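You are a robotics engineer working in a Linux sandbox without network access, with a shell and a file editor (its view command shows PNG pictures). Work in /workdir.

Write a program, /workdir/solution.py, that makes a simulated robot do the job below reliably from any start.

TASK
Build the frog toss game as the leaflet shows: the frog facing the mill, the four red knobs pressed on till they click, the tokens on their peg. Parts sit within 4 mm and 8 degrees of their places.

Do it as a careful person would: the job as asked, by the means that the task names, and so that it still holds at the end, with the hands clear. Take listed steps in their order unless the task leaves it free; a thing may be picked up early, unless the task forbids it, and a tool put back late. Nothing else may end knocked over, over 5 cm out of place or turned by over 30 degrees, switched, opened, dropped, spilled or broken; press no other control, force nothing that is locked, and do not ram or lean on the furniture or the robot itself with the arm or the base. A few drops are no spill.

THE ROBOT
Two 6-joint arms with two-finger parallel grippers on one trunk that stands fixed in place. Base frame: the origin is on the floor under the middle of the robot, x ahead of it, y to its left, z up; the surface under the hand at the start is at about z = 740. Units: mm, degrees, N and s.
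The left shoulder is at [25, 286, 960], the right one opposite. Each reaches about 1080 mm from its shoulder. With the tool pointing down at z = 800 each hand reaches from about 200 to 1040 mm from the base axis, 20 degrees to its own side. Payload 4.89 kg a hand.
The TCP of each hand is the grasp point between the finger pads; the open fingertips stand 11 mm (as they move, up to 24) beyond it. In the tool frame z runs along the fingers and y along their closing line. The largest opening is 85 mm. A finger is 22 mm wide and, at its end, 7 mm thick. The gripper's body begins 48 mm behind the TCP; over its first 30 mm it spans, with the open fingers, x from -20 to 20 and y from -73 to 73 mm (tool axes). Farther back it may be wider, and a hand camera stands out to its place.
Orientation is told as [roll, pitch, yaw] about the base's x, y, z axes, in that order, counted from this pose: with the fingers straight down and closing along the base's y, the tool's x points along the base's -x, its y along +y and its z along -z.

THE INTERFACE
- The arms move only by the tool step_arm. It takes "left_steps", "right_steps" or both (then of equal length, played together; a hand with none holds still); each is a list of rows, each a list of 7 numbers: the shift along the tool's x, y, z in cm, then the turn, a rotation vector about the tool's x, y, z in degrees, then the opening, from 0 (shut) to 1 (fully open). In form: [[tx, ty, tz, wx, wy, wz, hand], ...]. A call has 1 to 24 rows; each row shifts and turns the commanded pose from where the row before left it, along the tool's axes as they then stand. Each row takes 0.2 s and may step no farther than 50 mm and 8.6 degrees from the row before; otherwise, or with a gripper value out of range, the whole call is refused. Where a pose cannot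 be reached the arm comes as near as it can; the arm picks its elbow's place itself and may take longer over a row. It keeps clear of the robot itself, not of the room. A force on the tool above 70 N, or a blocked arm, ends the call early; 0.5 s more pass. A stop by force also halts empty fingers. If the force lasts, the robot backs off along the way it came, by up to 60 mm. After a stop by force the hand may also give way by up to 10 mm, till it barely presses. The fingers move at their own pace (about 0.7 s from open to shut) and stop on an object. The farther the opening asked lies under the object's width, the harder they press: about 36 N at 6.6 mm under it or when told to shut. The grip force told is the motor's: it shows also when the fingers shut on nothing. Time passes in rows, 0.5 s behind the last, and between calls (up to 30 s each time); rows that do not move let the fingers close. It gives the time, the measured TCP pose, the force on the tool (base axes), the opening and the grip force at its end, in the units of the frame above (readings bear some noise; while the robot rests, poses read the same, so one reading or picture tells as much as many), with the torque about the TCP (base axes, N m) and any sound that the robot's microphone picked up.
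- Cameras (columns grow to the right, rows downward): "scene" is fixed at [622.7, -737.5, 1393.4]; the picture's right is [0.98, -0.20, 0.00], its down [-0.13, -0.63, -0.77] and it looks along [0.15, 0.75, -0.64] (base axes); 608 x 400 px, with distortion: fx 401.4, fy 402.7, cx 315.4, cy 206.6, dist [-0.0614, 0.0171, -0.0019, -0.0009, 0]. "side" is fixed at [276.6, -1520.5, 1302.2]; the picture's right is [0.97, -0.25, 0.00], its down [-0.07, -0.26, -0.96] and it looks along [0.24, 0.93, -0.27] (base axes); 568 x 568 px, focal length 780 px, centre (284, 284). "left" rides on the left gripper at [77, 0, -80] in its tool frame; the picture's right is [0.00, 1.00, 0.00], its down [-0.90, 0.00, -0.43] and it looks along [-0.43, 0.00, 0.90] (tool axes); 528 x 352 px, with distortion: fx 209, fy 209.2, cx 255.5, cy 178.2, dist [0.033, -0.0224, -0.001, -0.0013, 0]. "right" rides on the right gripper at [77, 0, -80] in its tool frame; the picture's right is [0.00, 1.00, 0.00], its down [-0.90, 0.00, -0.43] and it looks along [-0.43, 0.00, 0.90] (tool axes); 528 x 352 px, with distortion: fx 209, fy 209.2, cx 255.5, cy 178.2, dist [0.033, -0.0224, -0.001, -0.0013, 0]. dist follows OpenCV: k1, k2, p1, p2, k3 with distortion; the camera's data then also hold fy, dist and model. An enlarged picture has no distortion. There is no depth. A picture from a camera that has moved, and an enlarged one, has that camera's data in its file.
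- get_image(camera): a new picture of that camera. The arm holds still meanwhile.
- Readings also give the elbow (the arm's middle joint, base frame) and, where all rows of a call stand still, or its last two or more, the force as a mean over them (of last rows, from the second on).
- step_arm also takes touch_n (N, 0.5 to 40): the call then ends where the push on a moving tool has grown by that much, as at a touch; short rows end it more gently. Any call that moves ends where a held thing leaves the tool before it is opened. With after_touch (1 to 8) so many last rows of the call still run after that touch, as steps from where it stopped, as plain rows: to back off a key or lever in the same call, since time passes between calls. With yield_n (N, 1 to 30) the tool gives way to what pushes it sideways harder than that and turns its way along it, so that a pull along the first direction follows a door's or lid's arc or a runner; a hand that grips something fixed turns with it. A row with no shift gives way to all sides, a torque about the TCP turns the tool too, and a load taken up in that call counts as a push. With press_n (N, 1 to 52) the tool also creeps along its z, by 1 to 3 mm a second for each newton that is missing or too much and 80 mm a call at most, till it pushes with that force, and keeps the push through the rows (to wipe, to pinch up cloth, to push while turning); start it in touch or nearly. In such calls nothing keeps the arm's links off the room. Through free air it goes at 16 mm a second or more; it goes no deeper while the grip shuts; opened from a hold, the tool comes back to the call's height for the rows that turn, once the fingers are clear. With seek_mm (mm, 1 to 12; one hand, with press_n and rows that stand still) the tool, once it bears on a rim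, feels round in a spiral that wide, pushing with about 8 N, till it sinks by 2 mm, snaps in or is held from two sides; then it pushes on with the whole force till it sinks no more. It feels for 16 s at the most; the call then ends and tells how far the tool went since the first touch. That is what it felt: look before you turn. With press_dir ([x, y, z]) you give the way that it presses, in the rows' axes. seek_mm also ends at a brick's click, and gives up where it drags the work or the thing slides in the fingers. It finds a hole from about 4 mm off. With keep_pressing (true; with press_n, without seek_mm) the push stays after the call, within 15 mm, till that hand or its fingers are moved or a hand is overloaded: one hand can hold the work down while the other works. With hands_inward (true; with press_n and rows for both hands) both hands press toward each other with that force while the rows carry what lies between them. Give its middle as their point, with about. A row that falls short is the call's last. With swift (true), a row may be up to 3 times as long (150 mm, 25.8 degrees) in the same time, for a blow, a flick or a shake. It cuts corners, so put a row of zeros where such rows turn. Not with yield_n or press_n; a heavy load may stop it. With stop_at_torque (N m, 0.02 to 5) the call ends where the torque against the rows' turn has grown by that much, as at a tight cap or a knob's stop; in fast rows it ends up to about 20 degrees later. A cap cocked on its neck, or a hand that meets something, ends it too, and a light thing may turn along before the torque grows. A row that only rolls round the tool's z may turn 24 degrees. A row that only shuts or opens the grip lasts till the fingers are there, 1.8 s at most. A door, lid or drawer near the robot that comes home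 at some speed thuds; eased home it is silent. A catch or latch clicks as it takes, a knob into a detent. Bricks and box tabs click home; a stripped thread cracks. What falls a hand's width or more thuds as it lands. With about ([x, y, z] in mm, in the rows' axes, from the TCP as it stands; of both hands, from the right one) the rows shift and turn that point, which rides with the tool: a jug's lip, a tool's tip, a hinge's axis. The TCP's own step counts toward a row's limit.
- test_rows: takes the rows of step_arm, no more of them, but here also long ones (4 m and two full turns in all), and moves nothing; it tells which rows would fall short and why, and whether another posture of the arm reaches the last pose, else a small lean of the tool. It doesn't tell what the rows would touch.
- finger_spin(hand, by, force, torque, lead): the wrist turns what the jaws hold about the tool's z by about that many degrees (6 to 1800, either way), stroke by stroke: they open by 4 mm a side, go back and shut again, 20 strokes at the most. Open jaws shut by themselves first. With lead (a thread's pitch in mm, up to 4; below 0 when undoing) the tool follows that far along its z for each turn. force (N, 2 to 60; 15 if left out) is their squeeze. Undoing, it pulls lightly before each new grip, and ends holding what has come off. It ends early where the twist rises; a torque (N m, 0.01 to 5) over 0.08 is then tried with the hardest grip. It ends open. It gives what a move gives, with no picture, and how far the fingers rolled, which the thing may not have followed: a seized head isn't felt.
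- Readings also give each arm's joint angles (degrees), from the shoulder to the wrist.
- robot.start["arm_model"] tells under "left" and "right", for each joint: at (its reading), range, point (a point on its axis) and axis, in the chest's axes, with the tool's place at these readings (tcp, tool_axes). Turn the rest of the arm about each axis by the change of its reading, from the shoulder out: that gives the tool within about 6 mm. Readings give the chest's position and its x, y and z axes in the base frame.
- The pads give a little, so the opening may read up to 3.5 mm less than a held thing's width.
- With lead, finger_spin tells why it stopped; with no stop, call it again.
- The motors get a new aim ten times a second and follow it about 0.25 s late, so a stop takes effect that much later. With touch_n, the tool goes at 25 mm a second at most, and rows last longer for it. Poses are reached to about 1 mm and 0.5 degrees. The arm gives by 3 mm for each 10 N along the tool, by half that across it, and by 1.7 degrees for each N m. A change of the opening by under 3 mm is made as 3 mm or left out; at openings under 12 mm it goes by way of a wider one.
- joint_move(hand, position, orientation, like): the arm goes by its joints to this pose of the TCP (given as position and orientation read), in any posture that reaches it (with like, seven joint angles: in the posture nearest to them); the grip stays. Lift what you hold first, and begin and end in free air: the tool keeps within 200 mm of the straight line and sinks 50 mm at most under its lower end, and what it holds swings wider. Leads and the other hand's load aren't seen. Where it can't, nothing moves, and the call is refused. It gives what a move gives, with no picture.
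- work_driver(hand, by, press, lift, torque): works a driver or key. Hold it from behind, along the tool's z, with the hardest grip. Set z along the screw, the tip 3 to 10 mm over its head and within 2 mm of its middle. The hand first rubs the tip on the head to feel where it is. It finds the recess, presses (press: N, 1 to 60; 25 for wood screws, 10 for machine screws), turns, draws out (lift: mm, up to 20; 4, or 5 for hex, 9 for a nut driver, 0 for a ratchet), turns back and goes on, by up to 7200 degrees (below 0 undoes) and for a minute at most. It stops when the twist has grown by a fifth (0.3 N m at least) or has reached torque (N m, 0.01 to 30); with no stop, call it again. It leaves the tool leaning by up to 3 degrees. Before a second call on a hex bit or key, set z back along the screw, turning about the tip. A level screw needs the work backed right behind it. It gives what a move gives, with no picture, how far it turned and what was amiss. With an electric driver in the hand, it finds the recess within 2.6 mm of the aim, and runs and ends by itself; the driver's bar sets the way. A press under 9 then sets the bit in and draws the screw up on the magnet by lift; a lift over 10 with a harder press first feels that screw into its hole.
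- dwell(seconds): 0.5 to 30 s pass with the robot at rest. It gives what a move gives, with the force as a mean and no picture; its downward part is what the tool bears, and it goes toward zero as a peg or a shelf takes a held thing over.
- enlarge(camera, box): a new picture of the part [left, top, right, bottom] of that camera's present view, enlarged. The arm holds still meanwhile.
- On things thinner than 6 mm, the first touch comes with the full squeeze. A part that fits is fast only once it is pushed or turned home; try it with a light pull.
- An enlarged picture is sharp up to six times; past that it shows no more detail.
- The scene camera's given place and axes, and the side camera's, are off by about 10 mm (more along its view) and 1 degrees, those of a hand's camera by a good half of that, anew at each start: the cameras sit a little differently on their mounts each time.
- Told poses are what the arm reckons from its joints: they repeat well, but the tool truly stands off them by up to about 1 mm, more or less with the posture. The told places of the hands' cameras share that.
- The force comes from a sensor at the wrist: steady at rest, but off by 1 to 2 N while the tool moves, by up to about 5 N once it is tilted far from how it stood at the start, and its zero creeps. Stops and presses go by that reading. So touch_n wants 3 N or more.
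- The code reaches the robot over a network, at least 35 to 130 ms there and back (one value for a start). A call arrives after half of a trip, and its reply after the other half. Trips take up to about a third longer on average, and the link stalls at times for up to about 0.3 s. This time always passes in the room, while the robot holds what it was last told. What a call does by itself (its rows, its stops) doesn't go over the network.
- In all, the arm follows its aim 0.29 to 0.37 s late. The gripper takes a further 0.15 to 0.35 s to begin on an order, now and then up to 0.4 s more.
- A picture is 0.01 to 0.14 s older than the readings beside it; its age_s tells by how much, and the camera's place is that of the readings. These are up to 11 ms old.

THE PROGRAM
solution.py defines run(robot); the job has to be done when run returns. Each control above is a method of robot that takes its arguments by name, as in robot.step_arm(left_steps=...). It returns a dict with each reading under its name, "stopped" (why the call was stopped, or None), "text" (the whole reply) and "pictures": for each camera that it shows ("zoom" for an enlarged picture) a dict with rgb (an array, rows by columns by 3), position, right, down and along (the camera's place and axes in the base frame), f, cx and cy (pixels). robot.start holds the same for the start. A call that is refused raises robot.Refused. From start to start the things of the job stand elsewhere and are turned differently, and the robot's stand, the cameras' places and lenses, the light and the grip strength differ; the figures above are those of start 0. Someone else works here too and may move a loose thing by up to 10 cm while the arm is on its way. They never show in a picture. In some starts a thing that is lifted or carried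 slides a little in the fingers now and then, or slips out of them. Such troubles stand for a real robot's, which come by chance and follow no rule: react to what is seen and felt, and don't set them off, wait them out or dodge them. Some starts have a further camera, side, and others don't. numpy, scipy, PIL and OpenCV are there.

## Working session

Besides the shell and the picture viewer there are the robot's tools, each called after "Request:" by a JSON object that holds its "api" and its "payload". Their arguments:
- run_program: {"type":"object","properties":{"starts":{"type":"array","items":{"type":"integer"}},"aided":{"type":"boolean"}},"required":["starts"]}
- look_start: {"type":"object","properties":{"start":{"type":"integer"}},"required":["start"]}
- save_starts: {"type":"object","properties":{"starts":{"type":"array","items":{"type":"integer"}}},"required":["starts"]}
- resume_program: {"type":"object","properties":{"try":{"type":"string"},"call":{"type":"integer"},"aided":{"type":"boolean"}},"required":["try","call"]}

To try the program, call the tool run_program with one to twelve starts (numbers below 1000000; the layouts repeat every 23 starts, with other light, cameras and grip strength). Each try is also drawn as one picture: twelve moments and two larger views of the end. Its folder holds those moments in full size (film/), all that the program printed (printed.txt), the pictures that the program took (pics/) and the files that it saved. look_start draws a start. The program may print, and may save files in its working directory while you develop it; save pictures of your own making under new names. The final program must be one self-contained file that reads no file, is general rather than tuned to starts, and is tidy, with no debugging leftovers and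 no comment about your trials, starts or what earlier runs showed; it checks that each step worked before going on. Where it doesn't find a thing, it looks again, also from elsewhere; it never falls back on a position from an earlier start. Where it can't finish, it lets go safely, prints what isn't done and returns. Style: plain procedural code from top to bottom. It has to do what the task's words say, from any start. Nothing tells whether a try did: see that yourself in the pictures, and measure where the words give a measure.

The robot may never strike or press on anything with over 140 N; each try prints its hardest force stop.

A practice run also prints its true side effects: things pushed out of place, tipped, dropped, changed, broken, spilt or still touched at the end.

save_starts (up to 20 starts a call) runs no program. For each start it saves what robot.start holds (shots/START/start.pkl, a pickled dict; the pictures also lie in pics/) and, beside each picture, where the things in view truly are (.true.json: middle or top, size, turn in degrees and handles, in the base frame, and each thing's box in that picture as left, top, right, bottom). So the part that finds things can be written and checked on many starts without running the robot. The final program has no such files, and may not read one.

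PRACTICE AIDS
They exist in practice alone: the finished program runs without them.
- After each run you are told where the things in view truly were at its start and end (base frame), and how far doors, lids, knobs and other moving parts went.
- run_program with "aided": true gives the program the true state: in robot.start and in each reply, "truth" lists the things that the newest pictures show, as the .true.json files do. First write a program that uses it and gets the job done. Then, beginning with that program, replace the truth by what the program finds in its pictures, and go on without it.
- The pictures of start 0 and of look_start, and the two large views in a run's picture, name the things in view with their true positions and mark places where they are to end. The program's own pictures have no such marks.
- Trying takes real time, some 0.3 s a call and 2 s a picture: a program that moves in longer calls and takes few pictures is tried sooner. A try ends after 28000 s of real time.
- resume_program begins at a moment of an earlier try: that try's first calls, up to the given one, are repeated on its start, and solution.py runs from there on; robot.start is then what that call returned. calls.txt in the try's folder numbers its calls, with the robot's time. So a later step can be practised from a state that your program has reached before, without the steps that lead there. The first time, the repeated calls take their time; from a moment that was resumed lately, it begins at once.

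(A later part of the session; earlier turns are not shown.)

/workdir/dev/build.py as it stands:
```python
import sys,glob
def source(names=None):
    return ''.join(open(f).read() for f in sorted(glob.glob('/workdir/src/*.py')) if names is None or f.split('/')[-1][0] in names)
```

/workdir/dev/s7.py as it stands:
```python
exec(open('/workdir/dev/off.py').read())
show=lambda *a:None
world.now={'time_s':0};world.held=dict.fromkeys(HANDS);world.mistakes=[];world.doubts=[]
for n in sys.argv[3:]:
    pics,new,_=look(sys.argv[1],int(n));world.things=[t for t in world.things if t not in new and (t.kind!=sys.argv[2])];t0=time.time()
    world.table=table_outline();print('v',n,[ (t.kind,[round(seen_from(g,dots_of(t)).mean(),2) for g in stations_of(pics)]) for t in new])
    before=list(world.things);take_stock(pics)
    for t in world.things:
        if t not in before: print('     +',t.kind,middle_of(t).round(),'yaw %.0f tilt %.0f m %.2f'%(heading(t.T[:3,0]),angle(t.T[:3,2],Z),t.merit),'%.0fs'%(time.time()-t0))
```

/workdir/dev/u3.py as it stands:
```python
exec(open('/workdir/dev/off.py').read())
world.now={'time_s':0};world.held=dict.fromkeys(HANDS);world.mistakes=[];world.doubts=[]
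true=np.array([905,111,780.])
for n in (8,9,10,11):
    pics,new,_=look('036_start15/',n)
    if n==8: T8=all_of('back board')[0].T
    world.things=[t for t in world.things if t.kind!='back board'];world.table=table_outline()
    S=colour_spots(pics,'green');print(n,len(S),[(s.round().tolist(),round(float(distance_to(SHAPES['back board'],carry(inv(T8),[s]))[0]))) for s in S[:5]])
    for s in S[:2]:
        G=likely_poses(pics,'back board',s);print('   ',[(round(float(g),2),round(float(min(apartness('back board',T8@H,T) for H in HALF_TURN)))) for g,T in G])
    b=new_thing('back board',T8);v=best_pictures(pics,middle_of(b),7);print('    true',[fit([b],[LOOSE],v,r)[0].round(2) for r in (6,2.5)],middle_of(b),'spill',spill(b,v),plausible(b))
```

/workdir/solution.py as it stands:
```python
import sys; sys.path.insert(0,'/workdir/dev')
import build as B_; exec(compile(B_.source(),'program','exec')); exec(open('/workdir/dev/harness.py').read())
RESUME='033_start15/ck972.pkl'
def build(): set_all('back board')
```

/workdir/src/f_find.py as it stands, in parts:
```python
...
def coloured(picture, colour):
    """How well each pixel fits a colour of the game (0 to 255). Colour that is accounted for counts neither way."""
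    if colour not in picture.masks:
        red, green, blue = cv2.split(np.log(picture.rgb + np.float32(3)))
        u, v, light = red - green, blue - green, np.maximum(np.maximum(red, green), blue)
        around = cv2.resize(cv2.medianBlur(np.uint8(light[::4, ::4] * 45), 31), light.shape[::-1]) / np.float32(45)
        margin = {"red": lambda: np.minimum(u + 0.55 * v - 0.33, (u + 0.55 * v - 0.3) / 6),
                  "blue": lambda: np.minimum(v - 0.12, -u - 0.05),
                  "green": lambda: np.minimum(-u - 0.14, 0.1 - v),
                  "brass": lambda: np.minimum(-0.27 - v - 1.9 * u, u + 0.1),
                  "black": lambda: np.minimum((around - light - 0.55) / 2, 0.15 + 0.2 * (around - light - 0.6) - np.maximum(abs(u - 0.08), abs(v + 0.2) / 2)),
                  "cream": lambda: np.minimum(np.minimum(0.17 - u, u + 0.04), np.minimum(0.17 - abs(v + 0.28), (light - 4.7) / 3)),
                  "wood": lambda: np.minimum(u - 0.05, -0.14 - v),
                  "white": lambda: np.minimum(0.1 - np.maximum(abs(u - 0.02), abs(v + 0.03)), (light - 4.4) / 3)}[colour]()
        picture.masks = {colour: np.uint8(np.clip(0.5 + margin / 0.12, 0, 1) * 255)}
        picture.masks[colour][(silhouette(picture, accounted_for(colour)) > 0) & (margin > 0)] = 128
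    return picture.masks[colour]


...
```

View /workdir/m.png

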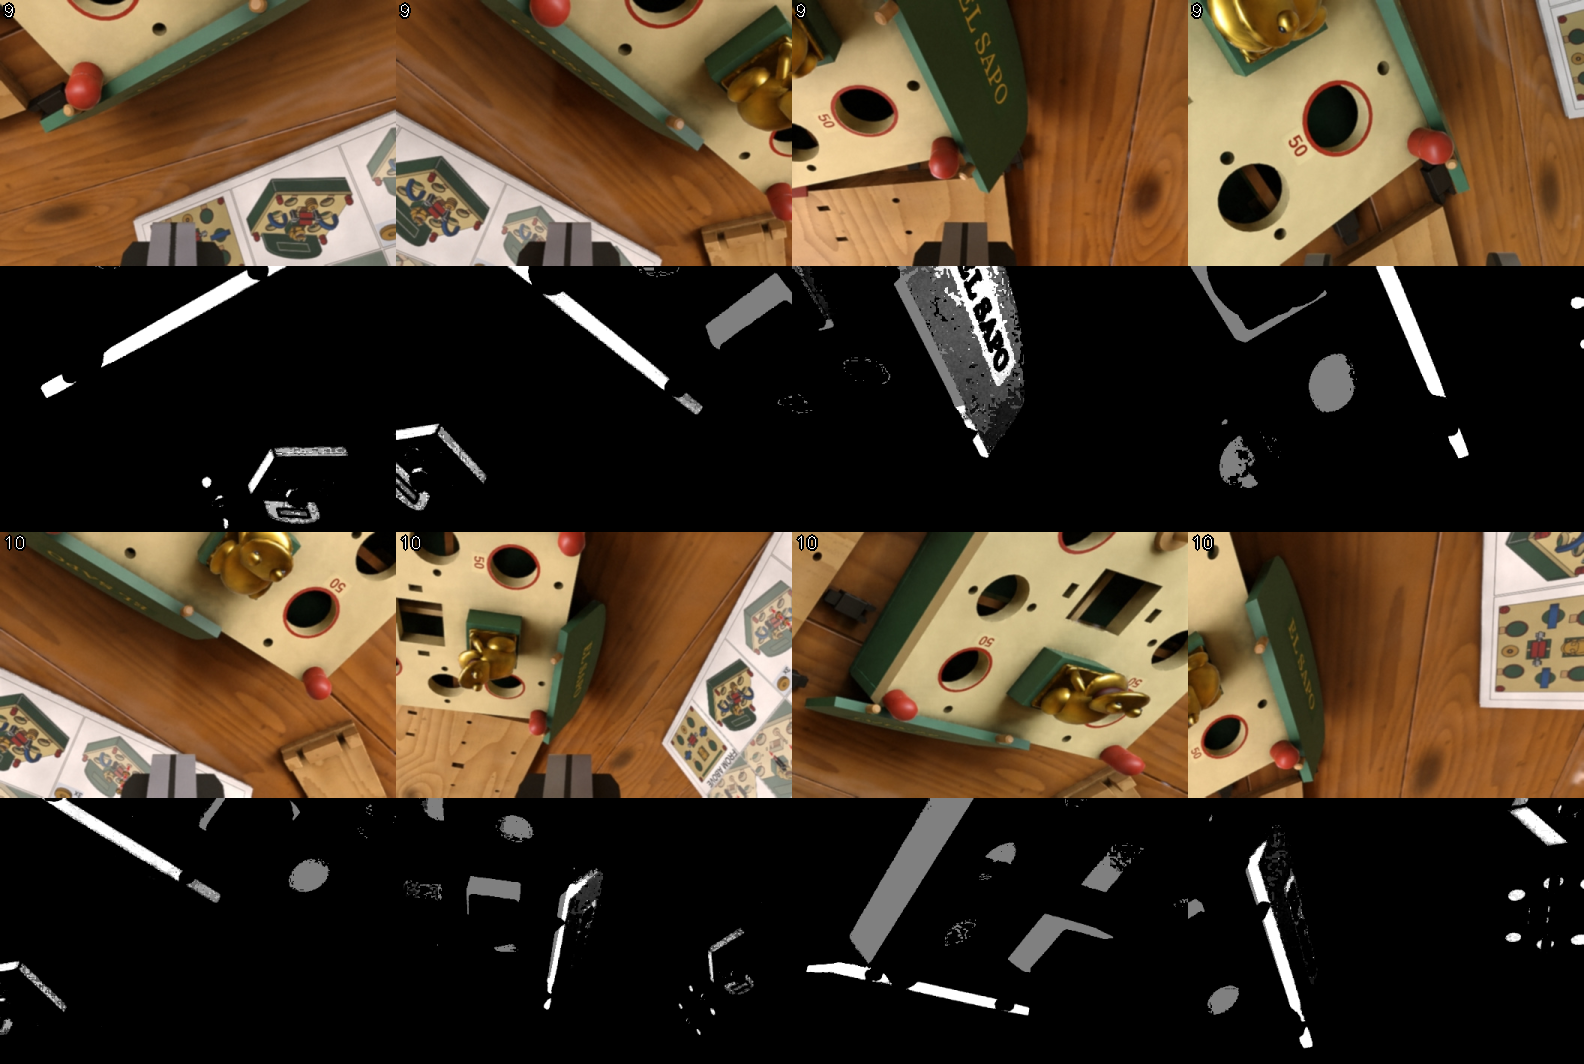

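```bash
cd /workdir; python - <<'E'
p='/workdir/src/f_find.py';s=open(p).read()
s=s.replace('''"green": lambda: np.minimum(-u - 0.14, 0.1 - v),''','''"green": lambda: np.minimum(0.55 * (-v - 0.1).clip(0, 0.55) * (light < 4.6) - u - 0.14, 0.1 - v),''')
open(p,'w').write(s)
E
export OMP_NUM_THREADS=1; python dev/u3.py; python dev/s7.py 036_start15/ 'back board' 1 2 3 5 8 9 10 11 12 2>&1 | grep -E "^v| \+" | cut -c1-120;  python dev/s7.py 033_start14/ 'back board' 55 56 57 2>&1 | grep -E "^v| \+" | cut -c1-120; python dev/s7.py 033_start15/ 'back board' 67 68 69 2>&1 | grep -E "^v| \+" | cut -c1-120
```

```text
8 36 [([910.0, 24.0, 793.0], -3), ([1063.0, 168.0, 775.0], 130), ([1063.0, 147.0, 769.0], 124), ([898.0, 177.0, 769.0], -1), ([934.0, 54.0, 745.0], 0)]
    [(0.58, 18), (0.56, 24), (0.55, 62), (0.55, 67), (0.52, 84)]
    [(0.04, 265), (0.04, 267), (0.04, 301), (0.04, 294), (0.04, 232)]
    true [np.float64(0.9), np.float64(0.9)] [905.35 110.47 779.81] spill 0.012882860256614826 True
9 46 [([907.0, 24.0, 799.0], -4), ([1063.0, 168.0, 775.0], 130), ([1069.0, 135.0, 823.0], 157), ([1090.0, 132.0, 817.0], 171), ([1090.0, 147.0, 817.0], 173)]
    [(0.47, 25), (0.45, 23), (0.45, 24), (0.44, 29), (0.43, 19)]
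    [(0.0, 350), (-0.0, 340), (-0.0, 319), (-0.0, 344), (-0.0, 341)]
    true [np.float64(0.91), np.float64(0.91)] [905.19 110.75 780.18] spill 0.006806192137230413 True
10 30 [([904.0, 24.0, 805.0], -2), ([1063.0, 168.0, 775.0], 130), ([886.0, 129.0, 805.0], -3), ([874.0, 192.0, 805.0], -3), ([886.0, 111.0, 811.0], 2)]
    [(0.32, 53), (0.32, 17), (0.3, 23), (0.3, 53), (0.28, 46)]
    [(0.08, 288), (0.08, 253), (0.08, 250), (0.08, 295), (0.08, 294)]
    true [np.float64(0.91), np.float64(0.91)] [905.31 110.82 779.85] spill 0.016176095040136836 True
11 25 [([907.0, 24.0, 799.0], -4), ([874.0, 192.0, 805.0], -3), ([874.0, 189.0, 805.0], -3), ([883.0, 174.0, 799.0], -3), ([886.0, 132.0, 805.0], -3)]
    [(0.24, 34), (0.24, 15), (0.23, 13), (0.22, 26), (0.22, 12)]
    [(0.28, 15), (0.28, 30), (0.27, 16), (0.26, 29), (0.25, 17)]
    true [np.float64(0.87), np.float64(0.87)] [905.3  110.88 779.95] spill 0.018568966789859753 True
v 1 [('back board', [np.float64(1.0), np.float64(0.98), np.float64(0.63), np.float64(1.0), np.float64(0.99), np.float64(
     + back board [898. 120. 784.] yaw -79 tilt 160 m 1.13 3s
     + post [923.   1. 746.] yaw 1 tilt 90 m 1.06 3s
v 2 [('back board', [np.float64(0.99), np.float64(0.98), np.float64(0.77), np.float64(0.99), np.float64(0.97), np.float6
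     + back board [902. 114. 783.] yaw -79 tilt 154 m 1.08 2s
v 3 [('back board', [np.float64(0.99), np.float64(0.98), np.float64(0.77), np.float64(0.99), np.float64(0.98), np.float6
     + back board [902. 114. 782.] yaw -79 tilt 153 m 1.13 2s
v 5 [('back board', [np.float64(0.98), np.float64(0.73), np.float64(0.95), np.float64(0.99), np.float64(0.72)])]
     + back board [900. 114. 783.] yaw 101 tilt 154 m 1.04 1s
v 8 [('back board', [np.float64(0.98), np.float64(0.92), np.float64(0.96), np.float64(0.98), np.float64(0.88)])]
     + back board [905. 110. 780.] yaw 101 tilt 146 m 1.21 3s
v 9 []
     + back board [905. 111. 780.] yaw -79 tilt 146 m 1.21 2s
v 10 []
     + back board [905. 111. 780.] yaw -79 tilt 146 m 1.12 8s
v 11 []
     + back board [905. 111. 780.] yaw 101 tilt 146 m 1.06 7s
v 12 []
     + back board [906. 111. 780.] yaw 101 tilt 146 m 1.12 3s
v 55 [('back board', [np.float64(0.99), np.float64(0.67), np.float64(0.75), np.float64(0.99), np.float64(0.99), np.float
     + back board [817. -70. 755.] yaw -119 tilt 93 m 1.69 3s
v 56 [('back board', [np.float64(0.91), np.float64(0.63), np.float64(0.98), np.float64(0.98), np.float64(0.71), np.float
     + back board [840. -30. 752.] yaw -119 tilt 92 m 1.66 4s
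     + bridge [928. -38. 747.] yaw -98 tilt 90 m 1.25 4s
v 57 [('back board', [np.float64(1.0), np.float64(0.7), np.float64(0.72), np.float64(1.0), np.float64(0.68), np.float64(
     + back board [855.  -4. 744.] yaw -119 tilt 90 m 1.78 3s
v 67 [('back board', [np.float64(0.99), np.float64(0.99), np.float64(0.56), np.float64(0.88), np.float64(0.98), np.float
     + back board [899. 116. 786.] yaw -79 tilt 159 m 1.07 12s
v 68 [('back board', [np.float64(0.99), np.float64(0.58), np.float64(0.77), np.float64(0.58)]), ('post', [np.float64(1.0
     + back board [897. 120. 784.] yaw -79 tilt 161 m 1.12 2s
     + post [923.   1. 746.] yaw -7 tilt 89 m 1.23 2s
v 69 [('back board', [np.float64(1.0), np.float64(1.0), np.float64(0.91), np.float64(1.0), np.float64(1.0), np.float64(0
     + back board [965. 135. 744.] yaw 102 tilt 90 m 1.64 3s
```

Request:
{"api": "resume_program", "payload": {"try": "033_start15", "call": 972}}

```text
start 15: the program ran to its end; ended at 1068 s after 73 calls; force stops 0; side effects: none; picture: runs/037_start15/film.png
truly, at the start (base frame, mm): green game cabinet middle [780.0, 157.0, 776.0], turned -82.0 degrees; long divider middle [950.0, 449.0, 767.0], turned -107.0 degrees; short divider middle [908.0, 462.0, 767.0], turned -107.0 degrees; cream game deck middle [702.0, 492.0, 763.0], turned -88.0 degrees; green back board middle [885.0, -155.0, 790.0], turned -90.0 degrees; brass frog middle [619.0, 95.0, 767.0], turned -21.0 degrees; black mill post middle [838.0, 10.0, 746.0], turned 90.0 degrees; blue bridge middle [626.0, -338.0, 768.0], turned -27.0 degrees; black mill post middle [923.0, 25.0, 762.0], turned 75.0 degrees; blue bridge middle [822.0, -365.0, 768.0], turned 112.0 degrees; red paddle mill middle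 [724.0, -2.0, 754.0], turned -1.0 degrees; brass token middle [623.0, -80.0, 769.0], turned -90.0 degrees; brass token middle [623.0, -155.0, 769.0], turned -90.0 degrees; brass token middle [623.0, -230.0, 769.0], turned -90.0 degrees; red corner knob middle [961.0, -133.0, 753.0], turned -91.0 degrees; red corner knob middle [610.0, 182.0, 753.0], turned -164.0 degrees
truly, at the end (base frame, mm): green game cabinet middle [778.0, 158.0, 776.0], turned -81.0 degrees; long divider middle [778.0, 158.0, 767.0], turned -81.0 degrees; short divider middle [778.0, 158.0, 767.0], turned 9.0 degrees; cream game deck middle [778.0, 159.0, 813.0], turned -81.0 degrees; green back board middle [865.0, 173.0, 836.0], turned -81.0 degrees; brass frog middle [815.0, 165.0, 835.0], turned -81.0 degrees; black mill post middle [838.0, 10.0, 746.0], turned 90.0 degrees; blue bridge middle [626.0, -338.0, 768.0], turned -27.0 degrees; black mill post middle [922.0, 1.0, 746.0], turned 99.0 degrees; blue bridge middle [822.0, -365.0, 768.0], turned 112.0 degrees; red paddle mill middle [724.0, -2.0, 754.0], turned -1.0 degrees; brass token middle [623.0, -80.0, 769.0], turned -90.0 degrees; brass token middle [623.0, -155.0, 769.0], turned -90.0 degrees; brass token middle [623.0, -230.0, 769.0], turned -90.0 degrees; red corner knob middle [884.0, 64.0, 815.0], turned -3.0 degrees; red corner knob middle [671.0, 252.0, 815.0], turned 174.0 degrees
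Not done: post, mill, bridge, token
calls 1045 cpu 4 mem 166 0 troubles:
```

```bash
cd /workdir; for d in runs/02[1-9]_* runs/03[0-3]_*; do f=$d/log.txt; [ -f $f ] || f=$d/printed.txt; n=$(grep -c "slipped out" $f); [ $n -gt 0 ] && { echo "== $d $(tail -n 3 $d/printed.txt | grep -E 'built|Not done' | cut -c1-60)"; grep -A1 -E "lost at" $f | sed 's/  */ /g' | grep -v "^--" | paste - - | sed 's/stopped in row[^0-9]*[0-9]* ([a-z]* hand)://' | cut -c1-190; }; done 2>/dev/null | head -90
```

```text
== runs/022_start71 Not done: token
 726 lost at [841.1 6.1 841. ]  the held thing left the tool; the commanded pose is now the measured one 0.0 since taken 1 s	 726 TROUBLE the frog has slipped out of the fingers
 1191 lost at [ 811.7 -312.2 832. ]  the held thing left the tool; the commanded pose is now the measured one 0.0 since taken 1 s	 1191 TROUBLE the mill has slipped out of the fingers
 1536 lost at [557.2 38.7 874.9]  the held thing left the tool; the commanded pose is now the measured one 0.0 since taken 4 s	 1536 TROUBLE the token has slipped out of the fingers
== runs/028_start78 Not done: knob, bridge
 1303 lost at [716.4 274.7 885.7]  the held thing left the tool; the commanded pose is now the measured one 0.0 since taken 1 s	 1303 TROUBLE the knob has slipped out of the fingers
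== runs/031_start82 Not done: post, mill
 801 lost at [617.6 166. 929.1]  the held thing left the tool; the commanded pose is now the measured one 0.0 since taken 3 s	 801 TROUBLE the post has slipped out of the fingers
== runs/031_start84 The game is built.
 952 lost at [ 818.8 -308.4 876.8]  the held thing left the tool; the commanded pose is now the measured one 0.0 since taken 3 s	 952 TROUBLE the bridge has slipped out of the fingers
== runs/032_start87 The game is built.
== runs/032_start88 The game is built.
== runs/032_start90 The game is built.
== runs/032_start91 The game is built.
== runs/033_start12 The game is built.
 1612 lost at [ 655.1 -239.3 1007.8]  the held thing left the tool; the commanded pose is now the measured one 0.0 since taken 4 s	 1612 TROUBLE the bridge has slipped out of the fingers
 2372 lost at [859.5 143.4 816.4]  the held thing left the tool; the commanded pose is now the measured one 0.0 since taken 2 s	 2372 TROUBLE the frog has slipped out of the fingers
```

```bash
cd /workdir; ls; ls src dev bak; wc -l src/*; cat dev/all.sh; cat dev/final.py
```

```text
bak
dev
m.png
m2.png
pics
runs
shots
solution.py
src
start0
tab.py
bak:
final_024.py
final_032.py
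src_a
src_b
src_c
src_d
src_e
src_f
src_g
src_h

dev:
L6.pkl
L6.pkl.m
L7.pkl
L7.pkl.m
L8.pkl
L8.pkl.m
S13.pkl
S23.pkl
S24.pkl
S25.pkl
S26.pkl
S27.pkl
S28.pkl
S29.pkl
S30.pkl
S31.pkl
S32.pkl
S33.pkl
S34.pkl
S36.pkl
S37.pkl
S38.pkl
S39.pkl
S40.pkl
S42.pkl
S44.pkl
S45.pkl
S48.pkl
S57.pkl
W23.pkl
W24.pkl
W25.pkl
W26.pkl
W27.pkl
W28.pkl
W29.pkl
W30.pkl
W31.pkl
W32.pkl
W33.pkl
W34.pkl
W36.pkl
W37.pkl
W38.pkl
W39.pkl
W40.pkl
W42.pkl
W44.pkl
W45.pkl
W48.pkl
W57.pkl
W60.pkl
W61.pkl
W63.pkl
W64.pkl
W65.pkl
W66.pkl
W67.pkl
W68.pkl
W69.pkl
__pycache__
a.png
all.sh
all_new.txt
b.png
ba.py
build.py
c.png
c1.py
c2.py
c3.py
c4.py
c5.py
c6.py
c7.py
c8.py
common.py
d1.py
d2.py
d3.py
d4.py
d5.py
d6.py
d7.py
d8.py
d9.py
dropdata.py
drops.py
endsheet.py
f1.py
f2.py
f3.py
final.py
harness.py
kin.py
lib0.py
log.sh
m1.py
m2.py
m3.py
metro.py
o1.txt
o2.txt
off.py
p1.py
p2.py
q1.py
q2.py
q3.py
q4.py
q5.py
q6.py
q7.py
r1.py
r2.py
r3.py
r4.py
r5.py
r6.py
r7.py
r8.py
s1.py
s2.py
s3.py
s4.py
s5.py
s6.py
s7.py
s8.py
sheet.py
sol_drops.py
sol_main.py
t1.py
t2.py
t3.py
t4.py
t5.py
tab.py
u1.py
u2.py
u3.py
v.py

src:
a_base.py
b_parts.py
c_arm.py
d_eye.py
e_fit.py
f_find.py
g_plan.py
h_act.py
i_task.py
   184 src/a_base.py
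   235 src/b_parts.py
   121 src/c_arm.py
   119 src/d_eye.py
   157 src/e_fit.py
   489 src/f_find.py
   320 src/g_plan.py
   486 src/h_act.py
   156 src/i_task.py
  2267 total
export OMP_NUM_THREADS=1 OPENBLAS_NUM_THREADS=1
python d7.py "[36,37,38,39,40,42,44,45,48,57,23]+['021_start%d'%s for s in (60,61,63,64,65)]" > o1.txt 2>&1 &
python d7.py "[*range(24,35)]+['021_start%d'%s for s in (66,67,68,69)]" > o2.txt 2>&1; wait; cat o1.txt o2.txt | cut -c1-170 | sed 's/    */ /g'
"""writes the self-contained program"""
import sys,ast;sys.path.insert(0,'/workdir/dev');import build
out=[l for l in build.source().split('\n') if not (l.strip().startswith(('note(','show(','checkpoint(')) or l.rstrip().endswith('# dev'))]
s='\n'.join(out).replace('except (Trouble, world.robot.Refused) as trouble:','except (Trouble, world.robot.Refused):')
ast.parse(s);open(sys.argv[1] if len(sys.argv)>1 else '/workdir/solution.py','w').write(s);print(len(out),'lines')
```

```bash
cd /workdir; OMP_NUM_THREADS=1 python dev/final.py bak/final_038.py; cp bak/final_032.py solution.py; sed -n 1,420p bak/final_038.py
```

```text
2234 lines
"""Builds the frog toss game: finds each part with the hand cameras, turns it upright and sets it in."""
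import functools
import itertools
from types import SimpleNamespace

import cv2
import numpy as np
from scipy import ndimage
from scipy.spatial import ConvexHull, cKDTree
from scipy.spatial.transform import Rotation

X, Y, Z = np.eye(3)
BOTH = (-1, 1)
HANDS = ("left", "right")
OTHER = {"left": "right", "right": "left"}
TABLE, TRAY = 740.0, 756.0

world = SimpleNamespace()


class Trouble(Exception):
    """A step did not work out."""


# ---------------------------------------------------------------- poses (4 x 4, mm and degrees)

def norm(v):
    return np.linalg.norm(v, axis=-1)


def unit(v):
    return np.asarray(v, float) / np.maximum(norm(v), 1e-12)[..., None]


def turn(vector):
    return Rotation.from_rotvec(np.array(vector, float), degrees=True).as_matrix()


def turn_of(R):
    return Rotation.from_matrix(R).as_rotvec(degrees=True)


def pose(place=(0, 0, 0), axes=np.eye(3)):
    place, axes = np.asarray(place, float), np.asarray(axes, float)
    T = np.zeros(np.broadcast_shapes(place.shape[:-1], axes.shape[:-2]) + (4, 4))
    T[..., :3, :3], T[..., :3, 3], T[..., 3, 3] = axes, place, 1
    return T


def spun(degrees, axis=Z):
    return pose(axes=turn(np.multiply.outer(degrees, axis)))


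def inv(T):
    return np.linalg.inv(T)


def carry(T, points):
    return np.asarray(points, float) @ np.swapaxes(T[..., :3, :3], -1, -2) + T[..., None, :3, 3]


def point(T, place):
    return T[..., :3, :3] @ np.asarray(place, float) + T[..., :3, 3]


def shifted(T, by):
    return pose(T[..., :3, 3] + by, T[..., :3, :3])


def turned_about(T, vector, centre):
    R = turn(vector)
    return pose(centre + R @ (T[:3, 3] - centre), R @ T[:3, :3])


def angle(a, b):
    return np.degrees(np.arccos(np.clip((unit(a) * unit(b)).sum(-1), -1, 1)))


def heading(v):
    return np.degrees(np.arctan2(v[1], v[0]))


def turn_onto(a, b):
    """The least turn, as a rotation vector, that brings direction a onto b."""
    return unit(np.cross(a, b) + 1e-9 * np.cross(a, (0.3, 0.5, 0.8))) * angle(a, b)[..., None]


def grid(*values):
    return np.array(list(itertools.product(*map(np.atleast_1d, values))), float)


# ---------------------------------------------------------------- shapes, made of convex solids

def box(x, y, z):
    """Each argument is a range, or a width that lies evenly about zero."""
    return grid(*[s if np.ndim(s) else (-s / 2, s / 2) for s in (x, y, z)])


def circle(radius, z, at=(0, 0), sides=24):
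    a = np.arange(sides) * 2 * np.pi / sides
    return np.c_[at[0] + radius * np.cos(a), at[1] + radius * np.sin(a), np.full(sides, float(z))]


def rectangle(width, depth, z, at=(0, 0)):
    return box(width, depth, (z,))[[0, 1, 3, 2]] + (*at, 0)


def lathe(profile, at=(0, 0), sides=24):
    return np.vstack([circle(radius, z, at, sides) for radius, z in profile])


def plate(outline, y):
    """An outline in the x-z plane, drawn out over a thickness in y."""
    return np.array([(x, side * y / 2, z) for x, z in outline for side in BOTH], float)


def egg(centre, radii, pitch=0.0):
    ball = lathe([(np.sin(a), np.cos(a)) for a in np.radians(np.arange(11.25, 180, 22.5))], sides=16)
    return (ball * radii * 1.013) @ turn(X * pitch).T + centre


def bounded(planes):
    return SimpleNamespace(planes=np.vstack(planes), starts=np.cumsum([0] + [len(p) for p in planes[:-1]]))


def shape(solids, holes=(), step=1.0):
    """Planes and edge samples of convex solids. A hole or a marking is (rim, outward normal of its face)."""
    planes, rough, edges = [], [], []
    few = unit(np.delete(grid(*[(-1, 0, 1)] * 3), 13, 0))
    for corners in solids:
        hull = ConvexHull(corners)
        planes.append(hull.equations[np.unique(hull.equations.round(5) + 0.0, axis=0, return_index=True)[1]])
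        rough.append(planes[-1] if len(planes[-1]) < 36 else np.c_[few, -(corners @ few.T).max(0)])
        normals = hull.equations[:, :3]
        for i, k in itertools.product(range(len(normals)), range(3)):
            j = hull.neighbors[i, k]
            if i < j and normals[i] @ normals[j] < 0.99999:
                sharp = normals[i] @ normals[j] < 0.82 and len(planes[-1]) < 90
                edges.append((*corners[np.delete(hull.simplices[i], k)], normals[i], normals[j], (sharp, 0, 0)))
    for rim, normal in holes:
        edges += [(a, b, normal, normal, (1, 1, 0)) for a, b in zip(rim, np.roll(rim, 1, 0))]
    a, b, n1, n2, flags = np.array(edges).transpose(1, 0, 2)
    count = np.maximum(1, np.round(norm(b - a) / step)).astype(int)
    i = np.repeat(np.arange(len(a)), count)
    at = a[i] + np.concatenate([(np.arange(n) + 0.5) / n for n in count])[:, None] * (b - a)[i]
    model = bounded(planes)
    bare = [distance_to(model, at + 0.15 * n - 0.15 * unit(m - (n * m).sum(1)[:, None] * n)) > 0.05
            for n, m in ((n1[i], n2[i]), (n2[i], n1[i]))]
    keep = bare[0] & bare[1] | (flags[i, 1] > 0)
    model.at, i = at[keep], i[keep]
    model.along, model.n1, model.n2, model.sharp = ((b - a) / count[:, None])[i], n1[i], n2[i], flags[i, 0] > 0
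    model.rough, model.solids, model.corners = bounded(rough), solids, np.vstack(solids)
    model.low, model.high = model.corners.min(0), model.corners.max(0)
    model.middle = (model.low + model.high) / 2
    model.radius = norm(model.corners - model.middle).max()
    model.dots = spread(np.vstack([model.corners, model.at]), 110)
    return model


def spread(points, count):
    """So many of the points, as far apart as may be."""
    chosen, gaps = [], norm(points - points.mean(0))
    for _ in range(count):
        chosen.append(points[gaps.argmax()])
        gaps = np.minimum(gaps if len(chosen) > 1 else np.inf, norm(points - chosen[-1]))
    return np.array(chosen)


def distance_to(model, points):
    """How far points lie outside a shape (negative inside); near corners it tells a little less."""
    parts = [np.maximum.reduceat(some @ model.planes[:, :3].T + model.planes[:, 3], model.starts, axis=1).min(1)
             for some in np.array_split(points, len(points) // 2000 + 1)]
    return np.concatenate(parts)


def hidden_by(model, points, eye, grow):
    """Which points the shape, grown by so much, hides from the eye (all in the shape's frame)."""
    normals, offsets = model.planes[:, :3], model.planes[:, 3] - grow
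    here, there = points @ normals.T + offsets, normals @ eye + offsets
    with np.errstate(divide="ignore", invalid="ignore"):
        t = here / (here - there)
    enter = np.maximum.reduceat(np.where(here > 0, np.where(there > 0, 2, t), 0), model.starts, axis=1)
    leave = np.minimum.reduceat(np.where((here <= 0) & (there > 0), t, 1), model.starts, axis=1)
    return (enter < leave).any(1)


# ---------------------------------------------------------------- the parts (origin at the bottom centre)

CORNERS = grid((-110, 110), (-90, 90))
RINGS = [(-70, 52), (70, 52), (-58, -66), (58, -66)]


def cabinet_shape():
    solids = [box(240, 200, (0, 8))]
    for s in BOTH:
        solids += [box(240, (s * 90, s * 100), (8, 50)), box((s * 110, s * 120), 180, (8, 50))]
        for u in BOTH:
            guide = plate([(u * 3.3, 8), (u * 9.3, 8), (u * 9.3, 43), (u * 5.3, 43), (u * 3.3, 40)], 7)
            solids += [guide + (0, s * 86.5, 0), guide[:, [1, 0, 2]] + (s * 106.5, 0, 0),
                       box((s * 100, s * 110), (u * 80, u * 90), (8, 50)),
                       lathe([(4, 50), (4, 71), (3, 73)], (s * 110, u * 90))]
    return shape(solids, step=2)


def divider_shape(length, bridge):
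    ends = [plate([(s * length / 2, 2), (s * (length / 2 - 2), 0), (s * 3.35, 0), (s * 3.35, 38), (s * length / 2, 38)], 6)
            for s in BOTH]
    return shape(ends + [box(6.7, 6, bridge)], step=1.5)


def deck_shape():
    solids = [box(240, 200, (0, 12)), box(48, (18, 62), (12, 30)),
              lathe([(11, 12), (11, 16)], (0, -75)), lathe([(4, 16), (4, 44), (3, 46)], (0, -75))]
    rims = [rectangle(50, 40, 12, (0, -24)), rectangle(12.6, 16.8, 30, (0, 40))]
    rims += [circle(4.4, 12, at) for at in CORNERS] + [circle(20.5, 12, at, 48) for at in RINGS]
    for s in BOTH:
        rims += [circle(3.8, 12, (s * 60, 88)), circle(3.3, 12, (s * 55, -6)), circle(3.3, 12, (s * 105, -6)),
                 rectangle(6.6, 10.6, 12, (s * 37, -24)), circle(17.5, 12, (s * 80, -6), 48)]
    return shape(solids, [(rim, Z) for rim in rims], step=1.5)


def knob_shape():
    dome = [(9, 12), (9.5, 15.5), (9.3, 17.8), (8.4, 20.5), (6.6, 22.8), (3.9, 24.4), (1, 25)]
    return shape([lathe([(9, 0), (9, 12)]), lathe(dome)], [(circle(4.4, 0), -Z)])


def frog_shape():
    solids = [box(12, 16, (0, 12)), box(40, 38, (12, 15)), egg((0, 4.3, 28), (15.85, 18.5, 13.1), -27.6),
              egg((0, -8.7, 44.8), (15.25, 14.55, 5.1), -33.8), egg((0, -11.7, 33.5), (15.4, 13.75, 4.3), 9.8)]
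    for s in BOTH:
        solids += [egg((s * 8, -6.7, 50.25), (3.9, 3.9, 3.9)), egg((s * 14.4, 8.1, 22.15), (6.05, 11.4, 8)),
                   egg((s * 13.8, -11.1, 22.5), (3.2, 3.2, 9.9), -27.7)]
    return shape(solids)


def board_shape():
    top = [(90 * np.cos(a), 61 + 30 * np.sin(a)) for a in np.radians(np.arange(0, 181, 15))]
    pins = [lathe([(3.5, 0), (3.5, 11)], (s * 60, 0)) for s in BOTH]
    return shape([plate([(-90, 11), (90, 11)] + top, 8)] + pins, step=1.5)


def post_shape():
    cheeks = [plate([(s * 3, 34), (s * 8, 34), (s * 8, 44), (s * 5, 44), (s * 3, 40)], 12)[:, [1, 0, 2]] for s in BOTH]
    return shape([box(6, 10, (0, 11)), box(12, 16, (11, 34))] + cheeks)


def mill_shape():
    rounds = [lathe([(2.5, -46), (2.5, 46)])] + [lathe([(5, s * 26.5), (5, s * 29.5)]) for s in BOTH]
    return shape([r[:, [2, 0, 1]] for r in rounds] + [carry(spun(s * 45, X), box(42, 36, 2.7)) for s in BOTH])


def arch(radii, degrees):
    return [(r * np.cos(a), 27 + r * np.sin(a)) for r in radii for a in np.radians(degrees)]


def bridge_shape():
    solids = [plate(arch((21, 29), (a, a + 22.5)), 14) for a in np.arange(0, 180, 22.5)]
    for s in BOTH:
        solids += [box((s * 21, s * 29), 14, (11, 27)), lathe([(3, 0), (3, 11)], (s * 25, 0))]
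    return shape(solids)


def token_shape():
    return shape([lathe([(16, 0), (16, 7)], sides=32)], [(circle(5.3, 7), Z), (circle(5.3, 0), -Z)])


def tray_shape():
    pegs = [lathe(profile, (x, -262), 12) for x in (-75, 0, 75) for profile in ([(9, 16), (9, 26)], [(4, 26), (4, 36)])]
    rims = [circle(3.3, 16, (x, -70)) for x in (-113, -63, 63, 113)] + [rectangle(12.6, 16.6, 16, (0, -70))]
    rims += [rectangle(6.6, 10.6, 16, (x, -140)) for x in (-110, -60)]
    return shape([box(270, (-290, 30), (0, 16))] + pegs, [(rim, Z) for rim in rims], step=2)


def rack_shape():
    blocks = [box((s * 52, s * 68), y, (8, 22)) for s in BOTH for y in ((-36, -25.5), 37, (25.5, 36))]
    return shape([box(140, 76, (0, 8))] + blocks, step=2)


def leaflet_shape():
    sheet = carry(spun(-30, X), box(420, (0, 2), (0, 297))) + Z * 4.7
    return shape([sheet, box(416, (6, 170), (0, 3)), box(380, (13, 110), (0, 22))], step=3)


SHAPES = {"cabinet": cabinet_shape(), "long divider": divider_shape(219, (0, 18.5)), "short divider": divider_shape(179, (19.5, 38)),
          "deck": deck_shape(), "knob": knob_shape(), "frog": frog_shape(), "back board": board_shape(), "post": post_shape(),
          "mill": mill_shape(), "bridge": bridge_shape(), "token": token_shape(),
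          "tray": tray_shape(), "rack": rack_shape(), "leaflet": leaflet_shape()}


HOLDS = {"tray": [("back board", (0, 0, 5))] + [("token", (x, -262, 26)) for x in (-75, 0, 75)],
         "full rack": [("long divider", (0, 22, 8)), ("short divider", (0, -22, 8))]}
SHAPES["full rack"] = shape(SHAPES["rack"].solids + [solid + place for kind, place in HOLDS["full rack"] for solid in SHAPES[kind].solids],
                            step=2)
COLOURS = {"deck": "cream", "back board": "green", "frog": "brass", "token": "brass", "mill": "red", "knob": "red",
           "bridge": "blue", "post": "black"}
DIVIDERS, SMALL = ("long divider", "short divider"), ("knob", "frog", "post", "mill", "bridge", "token")
COUNTS = {"cabinet": 1, "long divider": 1, "short divider": 1, "deck": 1, "back board": 1, "token": 3, "frog": 1, "mill": 1,
          "knob": 4, "bridge": 2, "post": 2}
HALF_TURN, ANY_TURN = spun(np.array([0, 180])), spun(np.arange(0, 360, 15))
SYMMETRIES = {"knob": ANY_TURN, "token": np.vstack([ANY_TURN, pose(Z * 7) @ spun(180, X) @ ANY_TURN]),
              "mill": (HALF_TURN[:, None] @ spun(np.arange(0, 360, 90), X)).reshape(-1, 4, 4),
              "frog": HALF_TURN[:1], "back board": HALF_TURN[:1], "deck": HALF_TURN[:1],
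              "post": HALF_TURN, "bridge": HALF_TURN, "long divider": HALF_TURN, "short divider": HALF_TURN}
SEATS = {"long divider": [pose((0, 0, 8))], "short divider": [pose((0, 0, 8)) @ spun(90)], "deck": pose((0, 0, 50)) @ HALF_TURN,
         "knob": [pose((x, y, 12)) for x, y in CORNERS], "frog": [pose((0, 40, 18))], "back board": [pose((0, 88, 1))],
         "post": [pose((x, -24, 1)) for x in (-37, 37)], "mill": [pose((0, -24, 37.5))],
         "bridge": [pose((x, -6, 1)) for x in (-80, 80)], "token": [pose((0, -75, z)) for z in (16, 23, 30)]}
NEEDS = {kind: ("cabinet", "deck") for kind in SEATS} | {
    "long divider": ("cabinet",), "short divider": ("cabinet", "long divider"), "deck": ("cabinet", *DIVIDERS),
    "mill": ("cabinet", "deck", "post")}


@functools.cache
def bulk(kind):
    """Points scattered in and around a part, and how far outside it each lies."""
    model = SHAPES[kind]
    points = np.random.default_rng(0).uniform(model.low - 6, model.high + 6, (40000, 3))
    return points, distance_to(model.rough, points)


@functools.cache
def resting_poses(kind):
    """The ways in which a part can rest on a level surface at height zero, with its centre of mass over the origin."""
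    points, depth = bulk(kind)
    centre, faces = points[depth < 0].mean(0), ConvexHull(SHAPES[kind].corners).equations
    heights = -(faces @ (*centre, 1))
    downs, poses = [], []
    for down, height in sorted(zip(faces[:, :3], heights), key=lambda face: face[1]):
        balanced = (faces @ (*(centre + height * down), 1)).max() < 0.01
        if balanced and all(angle(SYMMETRIES[kind][:, :3, :3] @ down, other).min() > 10 for other in downs):
            downs.append(down)
            poses.append(pose(Z * height, turn(turn_onto(down, -Z))) @ pose(-centre))
    return np.array(poses)


def tipping_angle(kind, T):
    """By how many degrees a part can be tilted from a resting pose before it topples."""
    points, depth = bulk(kind)
    corners = carry(T, SHAPES[kind].corners)
    margin = -ConvexHull(corners[corners[:, 2] < 0.25, :2], qhull_options="QJ").equations[:, 2].max()
    return np.degrees(np.arctan2(margin, point(T, points[depth < 0].mean(0))[2]))


@functools.cache
def steady_poses(kind):
    """The resting poses in which a part may be left. A bridge stands on its pins."""
    return np.array([T for T in resting_poses(kind) if tipping_angle(kind, T) > 7 or kind == "bridge" and T[2, 2] > 0.99])


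def new_thing(kind, T):
    return SimpleNamespace(name=object(), kind=kind, model=SHAPES[kind], T=T, merit=1.0, placed=False, finished=False,
                           tries=0, upward=Z)


# ---------------------------------------------------------------- what is known of the things

def all_of(kind):
    return [thing for thing in world.things if thing.kind == kind]


def missing(kind):
    return COUNTS[kind] - len(all_of(kind))


def placed(kind):
    return [part for part in all_of(kind) if part.placed]


def loose(*kinds):
    return [part for part in world.things if part.kind in kinds and not part.placed]


def obstacles(*but):
    return [thing for thing in world.things if all(thing is not other for other in but)]


def done(kind):
    return sum(part.finished for part in placed(kind)) == COUNTS[kind]


def ready(kind):
    """Whether all that a kind of part goes onto is there."""
    return all(all_of(need) if need == "cabinet" else done(need) for need in NEEDS[kind])


def base_of(kind):
    return all_of("cabinet" if kind in (*DIVIDERS, "deck") else "deck")[0]


def apartness(kind, A, B):
    """How far a part's surface in one pose stands off from that in another."""
    return np.sort(distance_to(SHAPES[kind].rough, carry(inv(A) @ B, SHAPES[kind].dots)))[-4]


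def free_seats(kind):
    """The places that wait for parts of a kind. The deck turns its back to the right, where the back board waits, or to the far side."""
    cabinet = all_of("cabinet")[0].T
    deck = placed("deck")[0].T if placed("deck") else min(cabinet @ SEATS["deck"], key=lambda T: T[1, 1] - 0.3 * T[0, 1])
    if kind == "deck":
        return [deck]
    frame = cabinet if kind in DIVIDERS else deck
    return [frame @ seat for seat in SEATS[kind] if all(apartness(kind, part.seat, seat) > 3 for part in placed(kind))]


def seat_poses(kind):
    """All poses in which the next part of a kind would sit in a place of its own."""
    return np.vstack([seat @ SYMMETRIES[kind] for seat in free_seats(kind)[:1 if kind == "token" else None]])


def carry_along():
    """Keeps held parts with their hands, and set parts with the game."""
    for hand, part in world.held.items():
        if part:
            part.T = tool(hand) @ part.grip
    for deck in placed("deck"):
        all_of("cabinet")[0].T = deck.T @ inv(deck.seat)
    for part in world.things:
        if part.placed:
            part.T = base_of(part.kind).T @ part.seat
```

```bash
cd /workdir/dev; cp all_new.txt all_old.txt; timeout 575 bash all.sh > all_new2.txt 2>&1; cat all_new2.txt | head -80
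```

```text
start 36 L13 29s mem 250 missing [] []
start 37 L14 40s mem 254 missing [] [(0.89, 0.01, 'frog')]
start 38 L15 28s mem 254 missing [] []
start 39 L16 28s mem 254 missing [] []
start 40 L17 35s mem 254 missing [] [(0.92, 0.0, 'frog'), (1.07, 0.32, 'mill')]
start 42 L19 35s mem 254 missing [] [(0.95, 0.01, 'post')]
start 44 L21 29s mem 254 missing [] []
start 45 L22 30s mem 254 missing [] []
start 48 L2 31s mem 254 missing [] []
start 57 L11 30s mem 254 missing [] []
start 23 L0 27s mem 254 missing [] []
start 021_start60 L14 46s mem 291 missing [] [(0.81, 0.01, 'frog')]
 knob [ 796.9 -460. 752.6] d 3.2 tilt 0/0 yaw 67/-74.0 low 740.0 <<<
 knob [ 850.2 -368.5  765.8] d 3.8 tilt 86/88 yaw 164/70.0 low 756.0 <<<
start 021_start61 L15 30s mem 291 missing [] []
start 021_start63 L17 35s mem 291 missing [] []
start 021_start64 L18 28s mem 291 missing [] []
start 021_start65 L19 27s mem 291 missing [] []
start 24 L1 27s mem 219 missing [] []
start 25 L2 39s mem 224 missing [] [(0.91, 0.01, 'frog')]
start 26 L3 25s mem 227 missing [] []
start 27 L4 28s mem 227 missing [] [(0.94, 0.0, 'post')]
start 28 L5 27s mem 227 missing [] []
 knob [790.7 -17.3 749.6] d 0.8 tilt 94/88 yaw -3/11.0 low 740.0 <<<
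start 29 L6 34s mem 227 missing [] [(0.92, 0.0, 'frog')]
start 30 L7 25s mem 227 missing [] []
start 31 L8 27s mem 227 missing [] []
start 32 L9 30s mem 227 missing [] []
start 33 L10 43s mem 227 missing [] [(0.92, 0.01, 'frog'), (0.92, 0.0, 'post'), (0.9, 0.01, 'post')]
 knob [ 677.2 -403.3  750.3] d 1.8 tilt 84/88 yaw -44/133.0 low 739.9 <<<
start 34 L11 29s mem 227 missing [] []
start 021_start66 L20 34s mem 290 missing [] []
start 021_start67 L21 44s mem 290 missing [] [(0.95, 0.0, 'frog')]
start 021_start68 L22 30s mem 292 missing [] []
start 021_start69 L0 30s mem 292 missing [] []
```

```bash
cd /workdir; cmp solution.py bak/final_032.py && echo same; cat dev/all_old.txt | head -60
```

```text
same
start 36 L13 27s mem 243 missing [] []
start 37 L14 40s mem 248 missing [] [(0.89, 0.01, 'frog')]
start 38 L15 29s mem 253 missing [] []
start 39 L16 29s mem 253 missing [] []
start 40 L17 36s mem 253 missing [] [(0.92, 0.0, 'frog'), (1.07, 0.32, 'mill')]
start 42 L19 36s mem 253 missing [] [(0.95, 0.01, 'post')]
start 44 L21 28s mem 253 missing [] []
start 45 L22 28s mem 253 missing [] []
start 48 L2 31s mem 253 missing [] []
start 57 L11 29s mem 253 missing [] []
start 23 L0 22s mem 253 missing [] []
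start 021_start60 L14 43s mem 289 missing [] [(0.81, 0.01, 'frog')]
 knob [ 796.9 -460. 752.6] d 3.2 tilt 0/0 yaw 67/-74.0 low 740.0 <<<
 knob [ 850.2 -368.5  765.8] d 3.8 tilt 86/88 yaw 164/70.0 low 756.0 <<<
start 021_start61 L15 28s mem 289 missing [] []
start 021_start63 L17 33s mem 289 missing [] []
start 021_start64 L18 28s mem 289 missing [] []
start 021_start65 L19 26s mem 289 missing [] []
start 24 L1 27s mem 213 missing ['leaflet'] []
start 25 L2 39s mem 227 missing [] [(0.91, 0.01, 'frog')]
start 26 L3 26s mem 227 missing ['leaflet'] []
start 27 L4 31s mem 227 missing ['leaflet'] [(0.94, 0.0, 'post')]
start 28 L5 26s mem 227 missing [] []
 knob [790.7 -17.3 749.6] d 0.8 tilt 94/88 yaw -3/11.0 low 740.0 <<<
start 29 L6 36s mem 227 missing ['leaflet'] [(0.92, 0.0, 'frog')]
start 30 L7 25s mem 227 missing [] []
start 31 L8 25s mem 227 missing [] []
start 32 L9 29s mem 227 missing [] []
start 33 L10 44s mem 227 missing [] [(0.92, 0.01, 'frog'), (0.92, 0.0, 'post'), (0.9, 0.01, 'post')]
 knob [ 677.2 -403.3  750.3] d 1.8 tilt 84/88 yaw -44/133.0 low 739.9 <<<
start 34 L11 27s mem 227 missing ['leaflet'] []
start 021_start66 L20 32s mem 290 missing [] []
start 021_start67 L21 41s mem 290 missing [] [(0.95, 0.0, 'frog')]
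start 021_start68 L22 29s mem 290 missing [] []
start 021_start69 L0 30s mem 300 missing [] []
```

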